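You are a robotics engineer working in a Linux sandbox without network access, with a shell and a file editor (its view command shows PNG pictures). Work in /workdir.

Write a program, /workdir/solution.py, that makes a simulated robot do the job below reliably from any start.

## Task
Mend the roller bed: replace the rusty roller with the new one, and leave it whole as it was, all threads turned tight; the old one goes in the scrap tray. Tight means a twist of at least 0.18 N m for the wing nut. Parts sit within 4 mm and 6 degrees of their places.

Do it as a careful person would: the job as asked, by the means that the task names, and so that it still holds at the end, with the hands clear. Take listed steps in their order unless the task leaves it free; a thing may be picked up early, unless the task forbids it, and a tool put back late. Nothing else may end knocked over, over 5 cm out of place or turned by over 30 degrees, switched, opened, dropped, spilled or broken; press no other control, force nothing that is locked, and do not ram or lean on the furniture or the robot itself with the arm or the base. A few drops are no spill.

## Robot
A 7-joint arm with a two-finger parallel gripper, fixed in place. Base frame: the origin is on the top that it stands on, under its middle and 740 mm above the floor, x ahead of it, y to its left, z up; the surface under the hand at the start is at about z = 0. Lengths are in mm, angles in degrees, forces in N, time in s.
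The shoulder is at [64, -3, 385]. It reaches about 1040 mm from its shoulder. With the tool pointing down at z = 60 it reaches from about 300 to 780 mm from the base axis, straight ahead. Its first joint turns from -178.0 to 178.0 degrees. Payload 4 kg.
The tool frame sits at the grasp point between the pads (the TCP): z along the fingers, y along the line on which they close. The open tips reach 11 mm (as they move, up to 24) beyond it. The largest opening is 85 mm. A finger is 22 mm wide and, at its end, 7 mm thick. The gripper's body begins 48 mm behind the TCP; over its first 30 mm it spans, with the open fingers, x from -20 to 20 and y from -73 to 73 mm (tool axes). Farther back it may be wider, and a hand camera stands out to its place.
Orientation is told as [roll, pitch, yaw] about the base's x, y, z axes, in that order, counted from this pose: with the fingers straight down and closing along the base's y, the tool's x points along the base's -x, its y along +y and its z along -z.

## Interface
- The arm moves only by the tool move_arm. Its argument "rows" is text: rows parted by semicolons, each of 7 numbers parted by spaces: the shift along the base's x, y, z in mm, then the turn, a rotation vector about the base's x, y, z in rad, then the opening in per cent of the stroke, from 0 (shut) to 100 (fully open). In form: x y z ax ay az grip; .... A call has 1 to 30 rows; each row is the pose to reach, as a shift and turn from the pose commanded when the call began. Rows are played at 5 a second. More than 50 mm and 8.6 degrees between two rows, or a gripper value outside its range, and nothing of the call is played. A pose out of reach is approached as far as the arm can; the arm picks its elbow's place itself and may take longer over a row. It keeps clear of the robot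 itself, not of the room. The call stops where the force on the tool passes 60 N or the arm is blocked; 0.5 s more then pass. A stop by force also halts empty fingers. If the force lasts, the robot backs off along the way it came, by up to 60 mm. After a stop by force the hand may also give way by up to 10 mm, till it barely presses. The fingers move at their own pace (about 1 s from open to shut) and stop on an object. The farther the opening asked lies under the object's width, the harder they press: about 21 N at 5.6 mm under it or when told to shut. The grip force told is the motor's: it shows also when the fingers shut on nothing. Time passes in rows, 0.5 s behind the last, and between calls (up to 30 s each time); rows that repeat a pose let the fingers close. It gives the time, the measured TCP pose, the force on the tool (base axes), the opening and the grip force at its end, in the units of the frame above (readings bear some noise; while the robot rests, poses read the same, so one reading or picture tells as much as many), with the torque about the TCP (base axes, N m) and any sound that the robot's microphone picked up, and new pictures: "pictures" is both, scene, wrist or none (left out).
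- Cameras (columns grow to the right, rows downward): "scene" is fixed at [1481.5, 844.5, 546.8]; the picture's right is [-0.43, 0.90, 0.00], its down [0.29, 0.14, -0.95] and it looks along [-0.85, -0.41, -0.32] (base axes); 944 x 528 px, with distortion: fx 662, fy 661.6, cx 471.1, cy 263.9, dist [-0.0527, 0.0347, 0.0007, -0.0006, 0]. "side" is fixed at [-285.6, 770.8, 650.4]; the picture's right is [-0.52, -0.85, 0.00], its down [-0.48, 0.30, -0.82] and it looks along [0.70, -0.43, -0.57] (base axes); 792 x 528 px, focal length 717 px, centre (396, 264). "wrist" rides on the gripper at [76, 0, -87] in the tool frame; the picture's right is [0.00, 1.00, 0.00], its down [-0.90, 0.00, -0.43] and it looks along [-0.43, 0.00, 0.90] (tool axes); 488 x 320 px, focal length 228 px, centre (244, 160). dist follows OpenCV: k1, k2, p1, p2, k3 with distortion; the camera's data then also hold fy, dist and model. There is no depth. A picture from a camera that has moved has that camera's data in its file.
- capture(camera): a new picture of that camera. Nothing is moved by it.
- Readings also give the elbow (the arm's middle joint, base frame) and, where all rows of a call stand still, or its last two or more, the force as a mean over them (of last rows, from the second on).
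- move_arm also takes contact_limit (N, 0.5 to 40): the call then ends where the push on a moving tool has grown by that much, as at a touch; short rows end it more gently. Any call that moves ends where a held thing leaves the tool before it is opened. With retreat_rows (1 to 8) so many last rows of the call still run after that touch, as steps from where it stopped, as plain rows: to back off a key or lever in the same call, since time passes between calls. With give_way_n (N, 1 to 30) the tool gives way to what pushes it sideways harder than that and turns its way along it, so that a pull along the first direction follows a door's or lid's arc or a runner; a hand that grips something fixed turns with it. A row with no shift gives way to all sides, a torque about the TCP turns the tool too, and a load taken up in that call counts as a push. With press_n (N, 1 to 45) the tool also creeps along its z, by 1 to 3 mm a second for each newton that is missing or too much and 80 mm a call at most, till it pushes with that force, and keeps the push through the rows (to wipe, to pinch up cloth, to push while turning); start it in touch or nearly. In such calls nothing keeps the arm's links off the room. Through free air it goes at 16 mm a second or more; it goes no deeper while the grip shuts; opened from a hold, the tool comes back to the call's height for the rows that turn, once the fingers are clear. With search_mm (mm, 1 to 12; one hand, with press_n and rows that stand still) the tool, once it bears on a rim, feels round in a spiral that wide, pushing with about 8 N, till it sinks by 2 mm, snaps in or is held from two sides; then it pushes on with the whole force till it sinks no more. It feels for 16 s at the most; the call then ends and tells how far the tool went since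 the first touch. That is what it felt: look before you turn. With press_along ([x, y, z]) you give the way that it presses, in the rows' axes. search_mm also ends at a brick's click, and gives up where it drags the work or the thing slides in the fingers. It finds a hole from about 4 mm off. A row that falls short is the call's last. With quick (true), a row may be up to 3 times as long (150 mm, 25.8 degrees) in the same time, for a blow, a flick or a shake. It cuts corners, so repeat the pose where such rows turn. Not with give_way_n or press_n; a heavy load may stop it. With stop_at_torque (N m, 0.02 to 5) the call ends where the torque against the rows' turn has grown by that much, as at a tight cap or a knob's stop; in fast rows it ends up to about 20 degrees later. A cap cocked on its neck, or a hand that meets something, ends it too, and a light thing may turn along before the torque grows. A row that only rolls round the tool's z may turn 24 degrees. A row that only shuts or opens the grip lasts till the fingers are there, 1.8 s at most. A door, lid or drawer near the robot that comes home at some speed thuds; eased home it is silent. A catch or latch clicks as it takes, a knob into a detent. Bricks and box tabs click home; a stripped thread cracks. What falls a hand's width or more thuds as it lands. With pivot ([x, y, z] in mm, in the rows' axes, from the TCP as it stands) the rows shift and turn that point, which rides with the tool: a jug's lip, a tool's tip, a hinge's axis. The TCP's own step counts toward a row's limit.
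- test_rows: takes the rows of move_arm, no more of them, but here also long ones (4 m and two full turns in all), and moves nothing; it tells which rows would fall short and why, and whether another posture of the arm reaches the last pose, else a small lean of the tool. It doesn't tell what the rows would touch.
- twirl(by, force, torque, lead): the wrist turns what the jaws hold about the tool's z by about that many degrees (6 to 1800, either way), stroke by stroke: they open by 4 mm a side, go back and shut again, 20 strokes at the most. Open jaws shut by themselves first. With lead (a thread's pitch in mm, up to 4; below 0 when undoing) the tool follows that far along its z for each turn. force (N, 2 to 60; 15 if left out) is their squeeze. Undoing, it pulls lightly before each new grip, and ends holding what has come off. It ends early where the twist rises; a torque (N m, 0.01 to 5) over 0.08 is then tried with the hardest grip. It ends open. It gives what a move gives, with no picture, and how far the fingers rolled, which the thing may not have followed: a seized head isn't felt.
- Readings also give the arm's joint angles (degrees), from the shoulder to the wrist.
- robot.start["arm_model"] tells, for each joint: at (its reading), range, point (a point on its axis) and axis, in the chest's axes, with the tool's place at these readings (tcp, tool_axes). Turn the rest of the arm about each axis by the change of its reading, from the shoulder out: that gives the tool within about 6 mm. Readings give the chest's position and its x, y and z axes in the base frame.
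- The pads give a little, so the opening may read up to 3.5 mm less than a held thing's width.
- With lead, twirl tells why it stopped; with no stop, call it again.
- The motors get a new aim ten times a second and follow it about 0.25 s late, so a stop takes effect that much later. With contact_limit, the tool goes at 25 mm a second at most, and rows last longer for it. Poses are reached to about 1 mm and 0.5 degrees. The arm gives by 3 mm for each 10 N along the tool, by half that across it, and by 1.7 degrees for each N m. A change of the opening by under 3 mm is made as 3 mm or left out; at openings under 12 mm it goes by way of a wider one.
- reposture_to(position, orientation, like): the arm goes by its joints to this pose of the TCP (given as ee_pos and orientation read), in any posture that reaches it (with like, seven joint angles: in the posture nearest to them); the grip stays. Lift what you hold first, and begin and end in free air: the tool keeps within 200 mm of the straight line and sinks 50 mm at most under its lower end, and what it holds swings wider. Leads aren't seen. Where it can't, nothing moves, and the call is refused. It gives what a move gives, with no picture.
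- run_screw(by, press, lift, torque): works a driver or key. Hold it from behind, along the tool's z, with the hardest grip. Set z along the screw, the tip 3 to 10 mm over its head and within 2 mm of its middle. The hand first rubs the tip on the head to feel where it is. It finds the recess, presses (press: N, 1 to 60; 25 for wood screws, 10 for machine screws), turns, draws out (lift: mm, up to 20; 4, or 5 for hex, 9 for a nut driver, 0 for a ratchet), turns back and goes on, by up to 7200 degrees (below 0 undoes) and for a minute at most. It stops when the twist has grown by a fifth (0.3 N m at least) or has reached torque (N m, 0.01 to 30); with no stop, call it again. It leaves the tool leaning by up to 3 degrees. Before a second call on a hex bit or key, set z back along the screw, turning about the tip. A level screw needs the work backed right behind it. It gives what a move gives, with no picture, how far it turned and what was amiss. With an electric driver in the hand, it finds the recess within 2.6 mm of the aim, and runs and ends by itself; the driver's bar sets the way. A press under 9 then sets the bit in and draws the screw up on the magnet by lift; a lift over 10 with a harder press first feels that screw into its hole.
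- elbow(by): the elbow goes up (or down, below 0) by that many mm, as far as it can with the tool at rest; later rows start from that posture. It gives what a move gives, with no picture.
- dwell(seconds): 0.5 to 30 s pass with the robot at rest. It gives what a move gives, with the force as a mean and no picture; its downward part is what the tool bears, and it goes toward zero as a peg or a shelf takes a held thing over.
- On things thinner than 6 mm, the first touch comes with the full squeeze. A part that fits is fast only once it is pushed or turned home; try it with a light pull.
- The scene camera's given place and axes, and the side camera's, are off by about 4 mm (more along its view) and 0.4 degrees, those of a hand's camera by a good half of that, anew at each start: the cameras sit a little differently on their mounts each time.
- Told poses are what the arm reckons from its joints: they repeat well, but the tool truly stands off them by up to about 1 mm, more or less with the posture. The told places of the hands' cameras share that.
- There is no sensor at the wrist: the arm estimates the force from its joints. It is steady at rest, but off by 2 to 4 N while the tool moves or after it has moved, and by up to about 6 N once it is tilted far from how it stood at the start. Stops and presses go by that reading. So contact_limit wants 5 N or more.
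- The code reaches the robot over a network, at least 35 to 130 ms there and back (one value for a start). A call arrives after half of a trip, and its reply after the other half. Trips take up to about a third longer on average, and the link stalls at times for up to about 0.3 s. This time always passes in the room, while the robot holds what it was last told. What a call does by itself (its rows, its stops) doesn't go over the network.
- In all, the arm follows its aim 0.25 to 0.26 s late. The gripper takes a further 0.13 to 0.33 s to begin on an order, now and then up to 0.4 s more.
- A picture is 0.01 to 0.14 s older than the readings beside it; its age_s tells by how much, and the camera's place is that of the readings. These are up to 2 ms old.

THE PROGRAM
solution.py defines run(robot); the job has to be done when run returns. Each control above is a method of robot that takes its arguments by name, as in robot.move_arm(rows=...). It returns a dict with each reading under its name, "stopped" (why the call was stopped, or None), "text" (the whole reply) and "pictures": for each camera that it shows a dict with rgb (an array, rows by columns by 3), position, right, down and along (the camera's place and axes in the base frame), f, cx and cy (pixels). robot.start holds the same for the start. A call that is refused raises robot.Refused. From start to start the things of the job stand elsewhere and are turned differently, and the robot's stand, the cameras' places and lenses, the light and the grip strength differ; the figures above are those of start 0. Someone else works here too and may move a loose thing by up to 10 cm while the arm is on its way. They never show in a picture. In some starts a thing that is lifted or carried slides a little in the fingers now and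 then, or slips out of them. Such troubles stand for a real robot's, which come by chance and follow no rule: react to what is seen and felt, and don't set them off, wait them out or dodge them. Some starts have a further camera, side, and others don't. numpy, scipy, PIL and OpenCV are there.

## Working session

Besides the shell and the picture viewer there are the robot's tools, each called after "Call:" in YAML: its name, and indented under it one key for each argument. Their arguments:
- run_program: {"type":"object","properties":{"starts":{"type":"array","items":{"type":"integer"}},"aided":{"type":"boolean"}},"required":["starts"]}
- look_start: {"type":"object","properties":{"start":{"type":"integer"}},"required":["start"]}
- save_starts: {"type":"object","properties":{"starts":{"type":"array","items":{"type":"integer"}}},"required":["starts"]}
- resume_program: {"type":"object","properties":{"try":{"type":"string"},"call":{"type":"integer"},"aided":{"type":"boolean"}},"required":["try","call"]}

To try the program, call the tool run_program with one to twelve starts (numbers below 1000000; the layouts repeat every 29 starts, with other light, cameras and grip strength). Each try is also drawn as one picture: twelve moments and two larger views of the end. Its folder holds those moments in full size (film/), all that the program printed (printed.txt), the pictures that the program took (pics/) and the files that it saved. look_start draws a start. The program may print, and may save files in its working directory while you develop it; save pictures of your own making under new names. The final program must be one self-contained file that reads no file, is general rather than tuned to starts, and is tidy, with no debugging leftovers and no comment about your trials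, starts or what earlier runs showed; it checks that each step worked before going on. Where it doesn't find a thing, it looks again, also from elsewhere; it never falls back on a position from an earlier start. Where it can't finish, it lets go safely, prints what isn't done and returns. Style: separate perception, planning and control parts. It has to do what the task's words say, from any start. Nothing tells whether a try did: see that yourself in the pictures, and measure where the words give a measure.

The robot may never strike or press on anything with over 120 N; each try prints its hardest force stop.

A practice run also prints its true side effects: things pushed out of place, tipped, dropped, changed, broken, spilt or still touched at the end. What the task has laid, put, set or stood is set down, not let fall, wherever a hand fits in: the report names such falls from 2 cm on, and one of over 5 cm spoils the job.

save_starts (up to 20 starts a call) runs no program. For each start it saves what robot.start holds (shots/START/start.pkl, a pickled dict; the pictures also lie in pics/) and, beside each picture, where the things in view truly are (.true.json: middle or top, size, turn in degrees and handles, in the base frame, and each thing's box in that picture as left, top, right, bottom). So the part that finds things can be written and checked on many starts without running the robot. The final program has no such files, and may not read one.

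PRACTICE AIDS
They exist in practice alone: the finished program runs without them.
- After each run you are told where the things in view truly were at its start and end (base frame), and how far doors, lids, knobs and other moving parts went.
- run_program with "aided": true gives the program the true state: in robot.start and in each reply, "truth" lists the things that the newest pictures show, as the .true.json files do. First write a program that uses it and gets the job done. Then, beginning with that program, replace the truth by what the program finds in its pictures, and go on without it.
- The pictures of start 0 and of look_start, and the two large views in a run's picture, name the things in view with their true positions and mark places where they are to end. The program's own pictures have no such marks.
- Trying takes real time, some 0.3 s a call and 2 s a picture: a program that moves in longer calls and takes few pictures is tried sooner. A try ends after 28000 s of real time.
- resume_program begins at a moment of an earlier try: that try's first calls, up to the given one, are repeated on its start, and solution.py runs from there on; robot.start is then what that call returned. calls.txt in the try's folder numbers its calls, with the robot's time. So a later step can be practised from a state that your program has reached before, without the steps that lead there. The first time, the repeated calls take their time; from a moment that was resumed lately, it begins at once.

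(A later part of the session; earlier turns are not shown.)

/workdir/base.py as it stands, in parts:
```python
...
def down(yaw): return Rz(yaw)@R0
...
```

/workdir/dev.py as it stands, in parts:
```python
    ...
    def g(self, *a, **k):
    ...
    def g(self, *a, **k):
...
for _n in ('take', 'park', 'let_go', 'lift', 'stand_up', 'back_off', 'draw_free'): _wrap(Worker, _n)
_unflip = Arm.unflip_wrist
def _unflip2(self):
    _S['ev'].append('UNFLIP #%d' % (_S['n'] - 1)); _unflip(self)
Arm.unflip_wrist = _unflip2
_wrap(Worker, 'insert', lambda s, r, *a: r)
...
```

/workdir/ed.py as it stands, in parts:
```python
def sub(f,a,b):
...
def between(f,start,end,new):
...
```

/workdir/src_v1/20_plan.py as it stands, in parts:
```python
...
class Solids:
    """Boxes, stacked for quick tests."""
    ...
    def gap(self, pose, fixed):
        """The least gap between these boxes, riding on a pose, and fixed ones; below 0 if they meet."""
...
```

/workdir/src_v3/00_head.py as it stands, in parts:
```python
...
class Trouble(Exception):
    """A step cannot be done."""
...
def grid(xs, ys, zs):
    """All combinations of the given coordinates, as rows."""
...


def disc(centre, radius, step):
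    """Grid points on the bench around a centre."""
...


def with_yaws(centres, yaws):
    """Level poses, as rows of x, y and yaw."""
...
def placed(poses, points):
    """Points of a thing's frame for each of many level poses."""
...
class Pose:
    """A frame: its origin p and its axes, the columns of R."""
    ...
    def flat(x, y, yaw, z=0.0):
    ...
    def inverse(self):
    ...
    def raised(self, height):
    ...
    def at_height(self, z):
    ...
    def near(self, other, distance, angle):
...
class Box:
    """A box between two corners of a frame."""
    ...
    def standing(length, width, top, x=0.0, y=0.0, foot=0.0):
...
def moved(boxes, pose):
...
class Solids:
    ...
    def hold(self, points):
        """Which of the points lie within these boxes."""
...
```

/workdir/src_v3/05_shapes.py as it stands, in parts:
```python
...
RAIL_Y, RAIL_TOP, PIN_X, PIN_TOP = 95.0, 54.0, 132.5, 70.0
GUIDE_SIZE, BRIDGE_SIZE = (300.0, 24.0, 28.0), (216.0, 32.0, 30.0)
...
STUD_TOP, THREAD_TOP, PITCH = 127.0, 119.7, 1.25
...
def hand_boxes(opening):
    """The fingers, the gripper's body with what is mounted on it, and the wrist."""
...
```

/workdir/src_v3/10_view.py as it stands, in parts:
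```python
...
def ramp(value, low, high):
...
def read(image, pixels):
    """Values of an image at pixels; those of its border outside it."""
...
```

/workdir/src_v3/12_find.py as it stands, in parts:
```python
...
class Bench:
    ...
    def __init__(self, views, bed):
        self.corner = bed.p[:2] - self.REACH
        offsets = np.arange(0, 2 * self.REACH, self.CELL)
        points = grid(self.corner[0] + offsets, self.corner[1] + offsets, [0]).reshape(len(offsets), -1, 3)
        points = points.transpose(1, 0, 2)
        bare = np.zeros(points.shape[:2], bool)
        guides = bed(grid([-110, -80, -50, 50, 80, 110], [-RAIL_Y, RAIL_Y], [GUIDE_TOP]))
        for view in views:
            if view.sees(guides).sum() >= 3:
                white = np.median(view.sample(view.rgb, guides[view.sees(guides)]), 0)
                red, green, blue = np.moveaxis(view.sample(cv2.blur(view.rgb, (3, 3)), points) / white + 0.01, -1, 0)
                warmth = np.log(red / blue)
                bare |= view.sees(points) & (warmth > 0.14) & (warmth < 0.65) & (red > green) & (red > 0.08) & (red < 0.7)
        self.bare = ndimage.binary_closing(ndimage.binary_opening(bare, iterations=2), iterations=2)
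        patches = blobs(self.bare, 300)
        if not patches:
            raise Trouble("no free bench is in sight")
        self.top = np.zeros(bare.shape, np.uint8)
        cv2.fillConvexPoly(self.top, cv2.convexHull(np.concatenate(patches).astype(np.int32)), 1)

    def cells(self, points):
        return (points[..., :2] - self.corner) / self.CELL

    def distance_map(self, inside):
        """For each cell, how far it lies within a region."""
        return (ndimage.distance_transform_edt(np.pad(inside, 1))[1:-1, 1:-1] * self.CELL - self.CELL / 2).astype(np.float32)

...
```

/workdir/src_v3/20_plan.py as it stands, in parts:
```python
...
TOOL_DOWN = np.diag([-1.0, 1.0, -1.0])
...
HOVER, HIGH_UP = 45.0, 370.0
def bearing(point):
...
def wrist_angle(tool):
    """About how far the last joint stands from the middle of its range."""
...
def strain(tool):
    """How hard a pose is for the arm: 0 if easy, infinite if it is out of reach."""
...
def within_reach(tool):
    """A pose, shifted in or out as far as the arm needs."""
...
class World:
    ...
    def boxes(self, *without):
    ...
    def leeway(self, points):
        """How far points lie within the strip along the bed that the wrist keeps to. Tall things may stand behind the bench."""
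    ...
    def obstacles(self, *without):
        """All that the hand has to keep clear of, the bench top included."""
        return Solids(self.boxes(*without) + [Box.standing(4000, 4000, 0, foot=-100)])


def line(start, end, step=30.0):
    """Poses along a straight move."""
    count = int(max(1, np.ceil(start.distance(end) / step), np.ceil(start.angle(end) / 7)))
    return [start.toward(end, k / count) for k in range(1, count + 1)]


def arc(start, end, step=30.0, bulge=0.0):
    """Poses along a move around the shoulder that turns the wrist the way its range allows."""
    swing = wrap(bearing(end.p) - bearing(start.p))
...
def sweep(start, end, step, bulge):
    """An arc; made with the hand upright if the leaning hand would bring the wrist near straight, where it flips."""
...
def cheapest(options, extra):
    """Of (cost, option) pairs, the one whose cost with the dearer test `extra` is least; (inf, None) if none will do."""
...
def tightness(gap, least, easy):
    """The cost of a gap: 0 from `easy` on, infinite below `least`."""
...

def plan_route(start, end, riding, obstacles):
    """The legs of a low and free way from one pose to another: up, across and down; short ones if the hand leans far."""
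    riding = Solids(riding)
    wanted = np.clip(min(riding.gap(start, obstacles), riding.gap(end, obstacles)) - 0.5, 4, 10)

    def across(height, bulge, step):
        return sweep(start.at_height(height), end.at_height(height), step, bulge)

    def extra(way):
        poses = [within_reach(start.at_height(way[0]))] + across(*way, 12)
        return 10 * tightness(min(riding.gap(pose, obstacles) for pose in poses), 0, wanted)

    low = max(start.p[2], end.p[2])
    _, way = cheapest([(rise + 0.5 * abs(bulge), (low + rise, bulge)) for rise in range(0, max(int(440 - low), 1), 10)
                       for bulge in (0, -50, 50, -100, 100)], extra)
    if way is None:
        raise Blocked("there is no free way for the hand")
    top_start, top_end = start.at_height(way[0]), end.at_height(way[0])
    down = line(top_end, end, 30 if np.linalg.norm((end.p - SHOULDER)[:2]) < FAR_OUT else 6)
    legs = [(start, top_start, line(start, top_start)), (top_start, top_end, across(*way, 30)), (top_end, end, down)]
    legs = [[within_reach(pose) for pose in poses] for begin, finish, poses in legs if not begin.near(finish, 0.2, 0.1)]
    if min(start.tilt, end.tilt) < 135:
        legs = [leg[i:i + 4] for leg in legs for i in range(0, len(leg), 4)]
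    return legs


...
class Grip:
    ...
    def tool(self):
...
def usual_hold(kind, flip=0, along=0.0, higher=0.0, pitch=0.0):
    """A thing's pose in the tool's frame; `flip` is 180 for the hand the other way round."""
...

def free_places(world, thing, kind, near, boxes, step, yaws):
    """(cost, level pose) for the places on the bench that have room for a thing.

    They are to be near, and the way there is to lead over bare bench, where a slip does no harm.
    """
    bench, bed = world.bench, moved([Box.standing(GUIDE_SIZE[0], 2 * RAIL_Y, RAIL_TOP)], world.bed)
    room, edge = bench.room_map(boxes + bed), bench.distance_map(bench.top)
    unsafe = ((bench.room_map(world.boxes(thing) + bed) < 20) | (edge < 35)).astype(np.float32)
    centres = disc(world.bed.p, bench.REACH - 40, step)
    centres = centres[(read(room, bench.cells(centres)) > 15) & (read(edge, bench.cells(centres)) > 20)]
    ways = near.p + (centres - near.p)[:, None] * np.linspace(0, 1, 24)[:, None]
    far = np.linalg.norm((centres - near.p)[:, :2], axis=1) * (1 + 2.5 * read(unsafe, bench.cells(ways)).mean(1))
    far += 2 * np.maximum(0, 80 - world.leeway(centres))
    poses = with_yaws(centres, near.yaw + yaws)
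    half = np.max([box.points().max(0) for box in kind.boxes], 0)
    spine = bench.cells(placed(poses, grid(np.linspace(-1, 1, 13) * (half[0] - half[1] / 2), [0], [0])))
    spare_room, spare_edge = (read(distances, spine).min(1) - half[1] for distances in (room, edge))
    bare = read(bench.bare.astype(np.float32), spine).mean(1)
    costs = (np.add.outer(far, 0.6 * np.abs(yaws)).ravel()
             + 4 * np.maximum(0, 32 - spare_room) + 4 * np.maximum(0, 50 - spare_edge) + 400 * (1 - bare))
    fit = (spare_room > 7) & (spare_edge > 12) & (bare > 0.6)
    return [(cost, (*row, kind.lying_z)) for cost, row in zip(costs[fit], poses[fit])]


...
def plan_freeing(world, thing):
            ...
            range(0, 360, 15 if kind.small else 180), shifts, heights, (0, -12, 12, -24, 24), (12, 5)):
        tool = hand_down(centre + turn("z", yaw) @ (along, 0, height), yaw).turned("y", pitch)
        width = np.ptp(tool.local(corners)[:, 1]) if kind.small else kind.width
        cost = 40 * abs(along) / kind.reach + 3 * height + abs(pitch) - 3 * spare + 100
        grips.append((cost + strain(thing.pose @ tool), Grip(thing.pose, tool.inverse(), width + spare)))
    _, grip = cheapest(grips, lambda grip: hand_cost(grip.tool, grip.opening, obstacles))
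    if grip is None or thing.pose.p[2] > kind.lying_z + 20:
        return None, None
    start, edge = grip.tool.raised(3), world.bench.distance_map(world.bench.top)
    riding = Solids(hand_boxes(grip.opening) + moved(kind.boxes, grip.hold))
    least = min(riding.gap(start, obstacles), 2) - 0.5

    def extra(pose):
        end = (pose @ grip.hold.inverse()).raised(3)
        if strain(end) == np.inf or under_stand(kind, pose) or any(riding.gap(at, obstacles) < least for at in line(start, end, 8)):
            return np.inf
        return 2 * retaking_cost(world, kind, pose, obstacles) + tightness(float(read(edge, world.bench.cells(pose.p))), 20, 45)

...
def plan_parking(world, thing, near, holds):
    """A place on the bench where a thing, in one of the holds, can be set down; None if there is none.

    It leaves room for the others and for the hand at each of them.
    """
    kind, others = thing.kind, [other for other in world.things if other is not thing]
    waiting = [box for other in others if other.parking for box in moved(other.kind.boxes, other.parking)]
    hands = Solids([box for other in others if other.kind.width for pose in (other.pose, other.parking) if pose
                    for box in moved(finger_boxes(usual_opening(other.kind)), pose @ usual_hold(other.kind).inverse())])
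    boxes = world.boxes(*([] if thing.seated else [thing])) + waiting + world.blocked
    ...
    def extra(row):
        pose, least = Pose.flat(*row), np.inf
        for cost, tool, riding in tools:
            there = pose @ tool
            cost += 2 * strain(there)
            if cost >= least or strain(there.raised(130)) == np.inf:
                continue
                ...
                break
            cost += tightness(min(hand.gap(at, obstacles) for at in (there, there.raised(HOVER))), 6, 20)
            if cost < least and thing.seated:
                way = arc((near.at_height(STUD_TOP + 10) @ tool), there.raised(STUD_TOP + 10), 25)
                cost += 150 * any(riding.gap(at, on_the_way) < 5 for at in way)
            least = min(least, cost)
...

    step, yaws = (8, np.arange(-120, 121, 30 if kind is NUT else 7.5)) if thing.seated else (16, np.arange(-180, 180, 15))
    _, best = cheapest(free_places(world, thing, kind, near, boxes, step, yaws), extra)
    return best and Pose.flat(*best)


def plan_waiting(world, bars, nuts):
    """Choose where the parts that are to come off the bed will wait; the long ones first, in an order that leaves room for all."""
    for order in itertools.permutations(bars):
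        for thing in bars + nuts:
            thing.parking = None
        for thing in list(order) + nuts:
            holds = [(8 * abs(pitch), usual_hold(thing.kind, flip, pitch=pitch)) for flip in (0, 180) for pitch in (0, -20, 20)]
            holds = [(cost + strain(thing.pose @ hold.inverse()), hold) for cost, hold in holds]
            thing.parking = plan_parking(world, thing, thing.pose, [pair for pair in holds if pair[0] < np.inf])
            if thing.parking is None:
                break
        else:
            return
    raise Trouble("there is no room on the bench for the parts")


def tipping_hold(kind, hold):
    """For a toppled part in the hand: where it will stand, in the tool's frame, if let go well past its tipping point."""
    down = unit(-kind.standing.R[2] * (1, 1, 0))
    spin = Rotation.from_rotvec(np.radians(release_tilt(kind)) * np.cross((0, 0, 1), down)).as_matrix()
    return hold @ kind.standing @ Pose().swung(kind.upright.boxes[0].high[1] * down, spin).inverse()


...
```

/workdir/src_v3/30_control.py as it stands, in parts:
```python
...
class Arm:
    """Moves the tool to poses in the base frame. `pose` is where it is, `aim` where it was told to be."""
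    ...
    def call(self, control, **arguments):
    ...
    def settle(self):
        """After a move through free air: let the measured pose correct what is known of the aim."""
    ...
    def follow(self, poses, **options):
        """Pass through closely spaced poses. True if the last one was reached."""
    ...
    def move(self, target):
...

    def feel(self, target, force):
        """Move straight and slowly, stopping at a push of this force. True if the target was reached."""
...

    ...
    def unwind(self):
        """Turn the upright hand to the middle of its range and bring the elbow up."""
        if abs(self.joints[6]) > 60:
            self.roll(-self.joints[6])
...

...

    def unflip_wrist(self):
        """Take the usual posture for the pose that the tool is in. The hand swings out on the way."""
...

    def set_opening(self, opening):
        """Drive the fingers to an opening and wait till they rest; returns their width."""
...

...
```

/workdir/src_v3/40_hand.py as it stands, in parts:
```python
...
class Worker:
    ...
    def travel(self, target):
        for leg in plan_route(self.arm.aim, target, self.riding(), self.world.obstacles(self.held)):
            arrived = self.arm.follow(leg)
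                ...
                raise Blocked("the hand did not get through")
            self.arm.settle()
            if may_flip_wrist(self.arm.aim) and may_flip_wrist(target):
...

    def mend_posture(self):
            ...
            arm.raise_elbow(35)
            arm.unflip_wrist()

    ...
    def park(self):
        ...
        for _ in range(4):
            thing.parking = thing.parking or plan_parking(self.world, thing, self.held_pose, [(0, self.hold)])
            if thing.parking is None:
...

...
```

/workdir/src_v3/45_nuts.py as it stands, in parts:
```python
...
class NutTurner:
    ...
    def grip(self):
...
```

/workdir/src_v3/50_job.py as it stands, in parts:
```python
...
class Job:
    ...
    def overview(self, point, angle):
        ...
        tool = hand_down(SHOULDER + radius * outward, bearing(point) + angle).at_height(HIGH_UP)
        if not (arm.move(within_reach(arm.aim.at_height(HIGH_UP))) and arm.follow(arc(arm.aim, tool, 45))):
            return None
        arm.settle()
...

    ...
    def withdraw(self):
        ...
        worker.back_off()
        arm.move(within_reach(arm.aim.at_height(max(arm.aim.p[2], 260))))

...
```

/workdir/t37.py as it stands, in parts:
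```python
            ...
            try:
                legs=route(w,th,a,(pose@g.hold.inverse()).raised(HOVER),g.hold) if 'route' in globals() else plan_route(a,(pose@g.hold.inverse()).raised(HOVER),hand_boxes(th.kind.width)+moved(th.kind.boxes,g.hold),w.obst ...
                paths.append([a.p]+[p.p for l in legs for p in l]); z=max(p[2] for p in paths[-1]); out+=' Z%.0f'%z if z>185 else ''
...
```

View /workdir/v/a0.png

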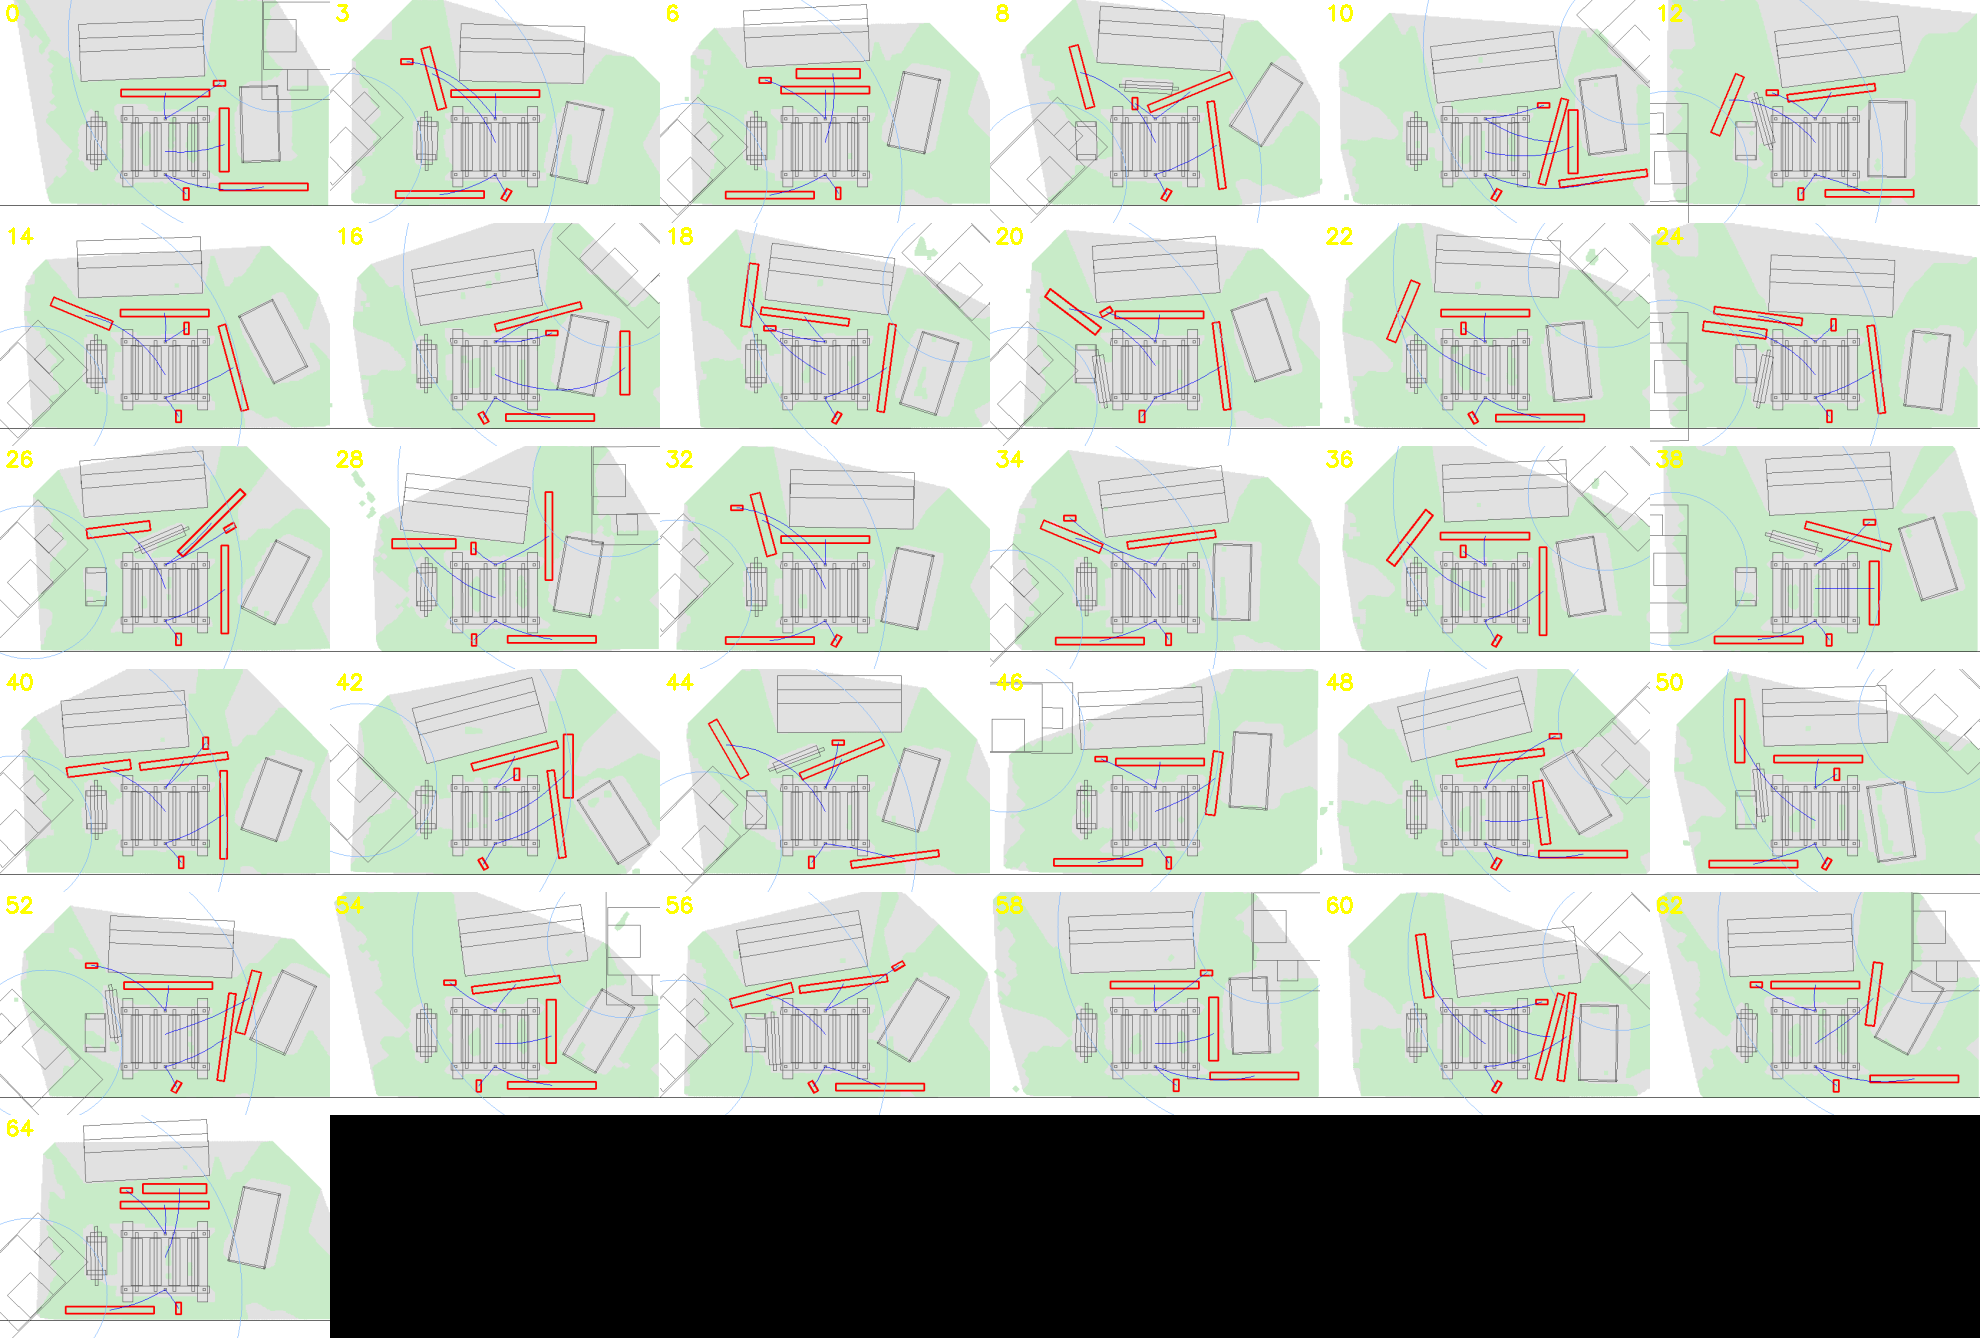

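```bash
cd /workdir && python3 - <<'E'
from ed import *
sub('12_find.py','''astype(np.int32)), 1)

    def cells''','''astype(np.int32)), 1)
        self.edge = self.distance_map(self.top)

    def cells''')
sub('12_find.py','''    def distance_map(self, inside):''','''    def at(self, values, points):
        """What a map holds under points."""
        return read(values.astype(np.float32), self.cells(points))

    def distance_map(self, inside):''')
sub('12_find.py','''        return (ndimage.distance_transform_edt(np.pad(inside, 1))[1:-1, 1:-1] * self.CELL - self.CELL / 2).astype(np.float32)''',
'''        return (ndimage.distance_transform_edt(np.pad(inside, 1))[1:-1, 1:-1] - 0.5) * self.CELL''')
sub('20_plan.py','''        return Solids(self.boxes(*without) + [Box.standing(4000, 4000, 0, foot=-100)])
''','''        return Solids(self.boxes(*without) + [Box.standing(4000, 4000, 0, foot=-100)])

    def room_map(self, boxes):
        """For each cell of the bench, how far it lies from the boxes and from the bed as a whole."""
        return self.bench.room_map(boxes + moved([Box.standing(GUIDE_SIZE[0], 2 * RAIL_Y, RAIL_TOP)], self.bed))

    def hazard_map(self, thing):
        """For each cell, the cost of carrying a thing a mm over it: least over bare bench far from its edge."""
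        over_others, bounce = (6.0, 90.0) if thing.kind.small else (2.5, 130.0)
        return 1 + over_others * (self.room_map(self.boxes(thing)) < 20) + 8 * ramp(self.bench.edge, bounce, 20)
''')
between('20_plan.py','def plan_route(','    if way is None:','''def plan_route(world, held, start, end, riding):
    """The legs of a low and free way from one pose to another: up, across and down; short ones if the hand leans far."""
    riding, obstacles, low = Solids(riding), world.obstacles(held), max(start.p[2], end.p[2])
    wanted = np.clip(min(riding.gap(start, obstacles), riding.gap(end, obstacles)) - 0.5, 4, 10)

    def across(height, bulge, step):
        return sweep(start.at_height(height), end.at_height(height), step, bulge)

    def extra(way):
        poses = [within_reach(start.at_height(way[0]))] + across(*way, 12)
        return 10 * tightness(min(riding.gap(pose, obstacles) for pose in poses), 0, wanted)

    detours = {bulge: 0.5 * abs(bulge) for bulge in (0, -25, 25, -50, 50, -100, 100)}
    if held:
        hazard = world.hazard_map(held)
        for bulge in detours:
            points = np.array([pose.p for pose in [start.at_height(low)] + across(low, bulge, 12)])
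            detours[bulge] += 0.3 * world.bench.at(hazard, points[1:]) @ np.linalg.norm(np.diff(points, axis=0), axis=1)
    _, way = cheapest([(rise + cost, (low + rise, bulge)) for rise in range(0, max(int(440 - low), 1), 10)
                       for bulge, cost in detours.items()], extra)
''')
between('20_plan.py','def free_places(','    poses = with_yaws(centres','''def free_places(world, thing, kind, near, boxes, step, yaws):
    """(cost, level pose) for the places on the bench that have room for a thing and a short, safe way to them."""
    bench, room, hazard = world.bench, world.room_map(boxes), world.hazard_map(thing)
    centres = disc(world.bed.p, bench.REACH - 40, step)
    centres = centres[(bench.at(room, centres) > 15) & (bench.at(bench.edge, centres) > 20)]
    ways = near.p + (centres - near.p)[:, None] * np.linspace(0, 1, 24)[:, None]
    far = np.linalg.norm((centres - near.p)[:, :2], axis=1) * bench.at(hazard, ways).mean(1)
    far += STUD_TOP * bench.at(hazard * (room >= 20) + (room < 20), centres) + 2 * np.maximum(0, 80 - world.leeway(centres))
''')
sub('20_plan.py','''    spine = bench.cells(placed(poses, grid(np.linspace(-1, 1, 13) * (half[0] - half[1] / 2), [0], [0])))
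    spare_room, spare_edge = (read(distances, spine).min(1) - half[1] for distances in (room, edge))
    bare = read(bench.bare.astype(np.float32), spine).mean(1)
''','''    spine = placed(poses, grid(np.linspace(-1, 1, 13) * (half[0] - half[1] / 2), [0], [0]))
    spare_room, spare_edge = (bench.at(distances, spine).min(1) - half[1] for distances in (room, bench.edge))
    bare = bench.at(bench.bare, spine).mean(1)
''')
sub('20_plan.py','bench.at(hazard * (room >= 20) + (room < 20), centres)','bench.at(hazard, centres)')
sub('20_plan.py','''    start, edge = grip.tool.raised(3), world.bench.distance_map(world.bench.top)''','''    start = grip.tool.raised(3)''')
sub('20_plan.py','float(read(edge, world.bench.cells(pose.p)))','float(world.bench.at(world.bench.edge, pose.p))')
sub('20_plan.py','''    """A place on the bench where a thing, in one of the holds, can be set down; None if there is none.''','''    """The cost and the place on the bench, or None, where a thing in one of the holds is best set down.''')
sub('20_plan.py','''    _, best = cheapest(free_places(world, thing, kind, near, boxes, step, yaws), extra)
    return best and Pose.flat(*best)''','''    cost, best = cheapest(free_places(world, thing, kind, near, boxes, step, yaws), extra)
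    return cost, best and Pose.flat(*best)''')
between('20_plan.py','def plan_waiting(','def tipping_hold','''def plan_waiting(world, bars, nuts):
    """Choose where the parts that are to come off the bed will wait; the long ones first, in the order that suits all best."""
    def choose(things):
        total = 0.0
        for thing in bars + nuts:
            thing.parking = None
        for thing in things:
            holds = [(8 * abs(pitch), usual_hold(thing.kind, flip, pitch=pitch)) for flip in (0, 180) for pitch in (0, -20, 20)]
            holds = [(cost + strain(thing.pose @ hold.inverse()), hold) for cost, hold in holds]
            cost, thing.parking = plan_parking(world, thing, thing.pose, [pair for pair in holds if pair[0] < np.inf])
            total += cost
        return total

    for order in sorted(itertools.permutations(bars), key=choose):
        if choose(list(order) + nuts) < np.inf:
            return
    raise Trouble("there is no room on the bench for the parts")


''')
sub('40_hand.py','plan_route(self.arm.aim, target, self.riding(), self.world.obstacles(self.held))','plan_route(self.world, self.held, self.arm.aim, target, self.riding())')
sub('40_hand.py','plan_parking(self.world, thing, self.held_pose, [(0, self.hold)])','plan_parking(self.world, thing, self.held_pose, [(0, self.hold)])[1]')
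# opening move
between('30_control.py','    def unflip_wrist','    def set_opening','''    def reposture(self, tool):
        """Go by the joints to an upright pose of the tool, in the usual posture. The hand may swing out on the way."""
        orientation = Rotation.from_matrix(tool.R @ TOOL_DOWN.T).as_euler("xyz", degrees=True)
        like = [bearing(tool.p), 20, 0, 100, 0, 60, wrist_angle(tool)]
        self.call(self.robot.reposture_to, position=tool.p.tolist(), orientation=orientation.tolist(), like=like)
        self.aim, self.samples = self.pose, 1

''')
sub('30_control.py','if abs(self.joints[6]) > 60:','if abs(self.joints[6]) > 100:')
sub('40_hand.py','arm.unflip_wrist()','arm.reposture(arm.pose)')
between('50_job.py','        if not (arm.move(within_reach(arm.aim.at_height(HIGH_UP)))','        arm.settle()','''        if not arm.rise_to(HIGH_UP):
            return None
        if not arm.follow(arc(arm.aim, tool, 45)):
            try:
                arm.reposture(tool)
            except Blocked:
                return None
''')
sub('50_job.py','''        arm.move(within_reach(arm.aim.at_height(HIGH_UP)))
        arm.unwind()''','''        arm.rise_to(HIGH_UP)
        arm.unwind()''')
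sub('50_job.py','arm.move(within_reach(arm.aim.at_height(max(arm.aim.p[2], 260))))','arm.rise_to(260)')
sub('30_control.py','''    def feel(self, target, force):''','''    def rise_to(self, height):
        """Go up if the tool is lower than this. True if it is about that high then."""
        if self.aim.p[2] < height - 5:
            self.move(within_reach(self.aim.at_height(height)))
        return self.aim.p[2] > height - 20

    def feel(self, target, force):''')
sub('dev.py','''_unflip = Arm.unflip_wrist
def _unflip2(self):
    _S['ev'].append('UNFLIP #%d' % (_S['n'] - 1)); _unflip(self)
Arm.unflip_wrist = _unflip2''','''_unflip = Arm.reposture
def _unflip2(self, t):
    _S['ev'].append('REPOSTURE #%d' % (_S['n'] - 1)); _unflip(self, t)
Arm.reposture = _unflip2''')
s=open('t37.py').read()
a=s.index("legs=route("); b=s.index("\n",a)
s=s[:a]+"legs=plan_route(w,th,a,(pose@g.hold.inverse()).raised(HOVER),hand_boxes(th.kind.width)+moved(th.kind.boxes,g.hold))"+s[b:]
open('t37.py','w').write(s)
E
time (python3 t37.py 0 v > v/o0.txt & python3 t37.py 1 v > v/o1.txt; wait); cat v/o0.txt v/o1.txt
```

```text
  0 | 272 -104   0| 176  224   0|-272  176 -22|   0  184   0| 200    8 -90 e58 9.1
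  3 |  73 -142 -90 e38|-242  278   0|-322  256 -83|   1  181   0|-231  165  52 9.5
  6 | 249 -102   0|-141  243   0| 187  -17 -90|  -0  192   0|  57  249   0 10.1
  8 |  73 -142 -90 e38| 255  254   0| 113  181  30|-164  198 -30| 209    5 -83 e55 6.6
 10 |  73 -142 -90 e38| 170  158  60| 441  -69   7| 266    5  82 e55| 209    5  82 e55 9.5
 12 |-216  -96   0|-144  184   0|-352  167  68|  56  184   8|-280  152  60 22.9
 14 | -73 -142 -90 e38|  73  142 -90|-283  192 -22|  -0  192   0| 209   17 -82 e67 8.8
 16 | -73 -142 -90 e38| 265  266  30| 509  -10 -90| 147  181  15| 441   12 -90 e62 15.3
 18 | -73 -142 -90 e38|-334  288  30|-255  254  82| -68  181  -7| 209    6  82 e56 15.8
 20 | -73 -142  90 e38| 163  221   0|-278  197 -38|  -7  187   0| 209   18 -83 e68 7.7
 22 |  73 -142 -90 e38| 159  203   0|   6  198  -0|-226  238   0|-192  170  -7 13.6
 24 |   1 -144 -90 e36|  63  152 -90| 208  -15 -90|-329  246  -8|-225  151   8 21.4
 26 |-209  -97   0| 226  238   0|-159  215   8| 158  238  45| 204   12 -90 e62 5.7
 28 | -71 -144 -90 e36| 255  257  60| 400  -30  82 e61| 183  193 -90|-185  159   0 9.9
 32 |  73 -142 -90 e38|-243  278   0|-322  255 -83|   0  181   0|-232  164  52 13.1
 34 |-187  -96   0|-255  277 -90 Z215|-334  152 -75|  56  181   8|-266  209 -53 15.8
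 36 | -74 -141 -90 e39|  74  141 -90|-255  187  52|   0  192   0| 198    6 -90 e56 9.6
 38 |   0 -144 -90 e36|  72  152 -90|-264  192  60| 112  208  -8| 200    8 -90 e58 13.5
 40 |-188  -95   0| 144  265 -90|-225  160   8|  58  192   8| 198   15 -90 e65 7.1
 42 |  74 -141 -90 e39|  68  147 -90|  34  192  15| 215  249  83| 221    6  75 e58 3.7
 44 | 209  -97   0|  34  249  30|  46  192  30| 187  209  30|-282  204 -45 4.5
 46 |  -9 -144 -90 e36|-167  193 -30| 201  111  82|  17  184   0|-336  -22 -52 e51 8.6
 48 |  73 -142  90 e38|-113  181   0|  29  198  15| 176  209  30| 198   17 -75 e69 4.0
 50 | -74 -141 -90 e39|-136  192   0|  11  192   0|-266  266  75| 396   23 -90 8.8
 52 |  73 -142 -90 e38|-248  249   0| 266  130 -90|  12  181   0| 209    5 -82 e55 4.6
 54 |  25 -144 -90 e36|-137  184   0|-193  263  82|  71  184   8| 192    9 -90 e59 6.5
 56 | 198 -108   0|-102  170 -60|  46  181   8| 187  232 -90|-350  204 -68 Z186 7.1
 58 | 264 -104   0| 176  224   0|-264  176 -30|  -0  184   0| 200    8 -90 e58 9.5
 60 | -73 -142 -90 e38|-176  198   0| 209   17 -90|-244  209 -60| 266    6 -90 e56 17.7
 62 | 216  -96   0| 272  264  30| 200  152  82|  -0  184   0| 408  -24  52 e50 9.6
 64 | 249 -101   0|-153  243   0| 187  -17 -90|  -0  192   0|  45  249   0 5.6
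  1 | 198  -73   0| 185  278  60| 107  176  22|-176  174  -8| 283  -78  38 e21 10.7
  4 | 208  -96   0| 264  264  30|  40  184   0| 192  208 -90|-248  176   0 14.1
  7 | -74 -141 -90 e39|  74  141 -90|-255  187  52|  -0  192   0| 198    6 -90 e56 9.5
  9 |   1 -144 -90 e36|  71  152 -90|-265  183  52| 103  208  -8| 208    9 -90 e59 21.6
 11 |-187  -96   0| 136  238   0|-266  164   8|  11  181   0| 198   17  90 e67 15.2
 13 |  74 -141 -90 e39|  68  147 -90|  34  192  15| 238  249 -83| 209    6 -82 e55 6.5
 15 | 209  -96   0|  28  255   0|  45  192  30| 187  209  30|-260  204 -52 7.8
 17 |  -8 -144 -90 e36| 208  232   0| 184   40 -90|   8  184   0|-328    9 -75 e61 12.2
 19 |  74 -141  90 e39|-113  181   0|  28  198  15| 175  209  30| 198   17 -75 e69 6.4
 21 |  73 -142 -90 e38|-135  193   0|  12  192  -0|-299  289  68|-283  170  68 15.8
 23 | -73 -142 -90 e38|-249  248   0| 266  142  90|  11  181   0| 209    6 -82 e56 8.2
 25 |  16 -144 -90 e36|-144  192   0|-192  264  82|  56  192   8| 192    8 -90 e58 12.0
 27 | 198  -86  30| 245  253  30|-214  148  15|  63  186   8| 260 -114  22 e17 11.7
 31 |  73 -142 -90 e38|-175  187   0| 209   16 -90|-237  227  60 Z302| 266    5 -90 e55 41.1
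 33 | 224  -96   0| 264  264  30| 200  152  82|   0  184   0| 408  -25  52 e49 14.0
 35 |  73 -142 -90 e38|-192  227   0| 187   -6 -90|  23  249   0|   1  192   0 5.6
 37 | -73 -142 -90 e38| -68  147 -90| 345  -62 -38 e60| 147  193  23| 209    6 -82 e56 3.9
 39 |  74 -141 -90 e39|  74  141 -90| 453  -68   7| 283   23 -90| 209    6  82 e55 4.9
 41 |-216  -96   0| -96  168 -60|  56  184   7|-280  264  52 Z303|-288  152  52 17.6
 43 | -73 -142 -90 e38|  73  142 -90|-283  192 -22|  -0  192   0| 209    6 -82 e56 4.3
 45 |  74 -141 -90 e39| -74  141 -90| 413  -28  82 e63| 221  198  15| 181   11 -90 e61 7.5
 47 | -73 -142 -90 e38|-255  243   0| 204   12 -90| -80  181  -7| 271  102  82 9.6
 49 | -73 -142 -90 e38|  73  142 -90|-278  197 -38|  -1  192   0| 209    6 -83 e56 4.0
 51 | -73 -142 -90 e38|  73  142 -90|-278  198  67|  -0  192   0| 181    0 -90 e50 5.4
 53 |   1 -144 -90 e36|  63  152 -90| 208  -15 -90|-321  246   0|-233  151   8 10.7
 55 |-210  -95   0| 221  231 -30|-152  210   8| 165  243  45| 204   11 -90 e61 3.5
 57 | 200 -111  30| 255  249  60| 416  -23  90 e69| 183  193 -90|-201  159   0 5.9
 59 |  73 -142 -90 e38| -50  164 -90| 266  -86 -30 e46| 119  186  22|-237  171   0 8.8
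 61 |  51 -141 -90 e39|-170  226   0|-317  237 -68|-238  248 -68|  -0  181   0 9.3
 63 | -73 -142 -90 e38|-300  163   0|-363  168 -60|  56  181   8|-284  214 -45 9.2
103 |  73 -142 -90 e38|  46  158 -90| 441  -23 -90 e69| 221  254 -90| 181   56 -90 8.5
real	5m36.255s
user	10m31.680s
sys	0m18.216s
```

View /workdir/v/a0.png

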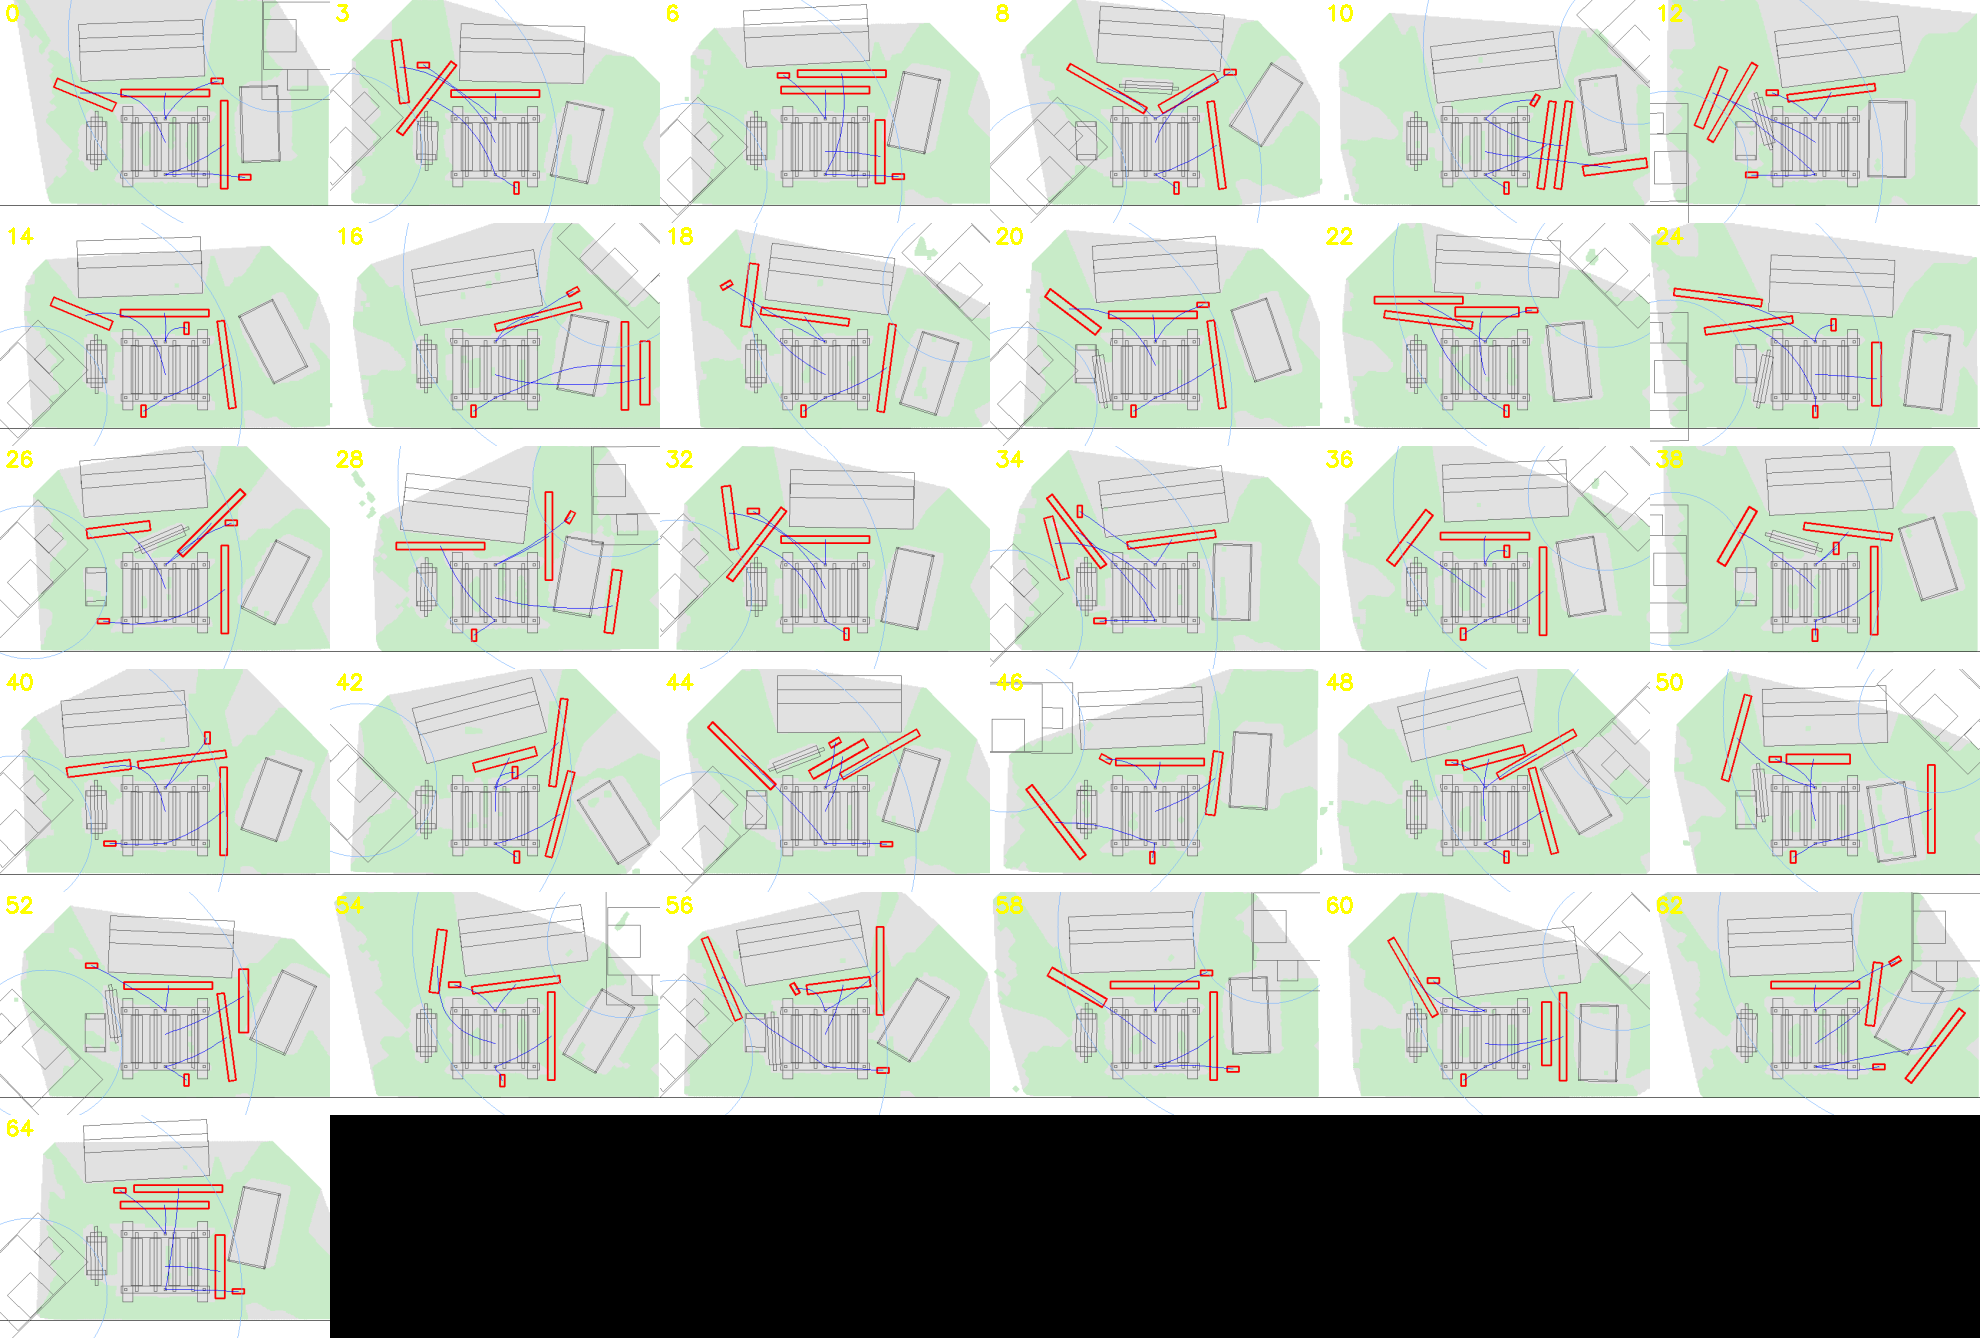

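```bash
cd /workdir && python3 - <<'E'
from ed import *
sub('20_plan.py','(6.0, 90.0) if thing.kind.small else (2.5, 130.0)','(8.0, 70.0) if thing.kind.small else (2.0, 130.0)')
sub('20_plan.py','4 * np.maximum(0, 32 - spare_room)','10 * np.maximum(0, 32 - spare_room)')
sub('20_plan.py','cost += 150 * any(','cost += 500 * any(')
sub('20_plan.py','''cost += tightness(min(hand.gap(at, obstacles) for at in (there, there.raised(HOVER))), 6, 20)
            if cost < least and''','''cost += 2 * tightness(min(hand.gap(at, obstacles) for at in (there, there.raised(HOVER))), 6, 20)
            if cost < least and''')
E
time (python3 t37.py 0 v > v/o0.txt & python3 t37.py 1 v > v/o1.txt; wait); cat v/o0.txt v/o1.txt | grep "Z\|NO\|BLO\|e[12][0-9]"
```

```text
Still running in the background as job /tmp/bash_jobs.1000/1bea5dedb935 (pid 11337).
```

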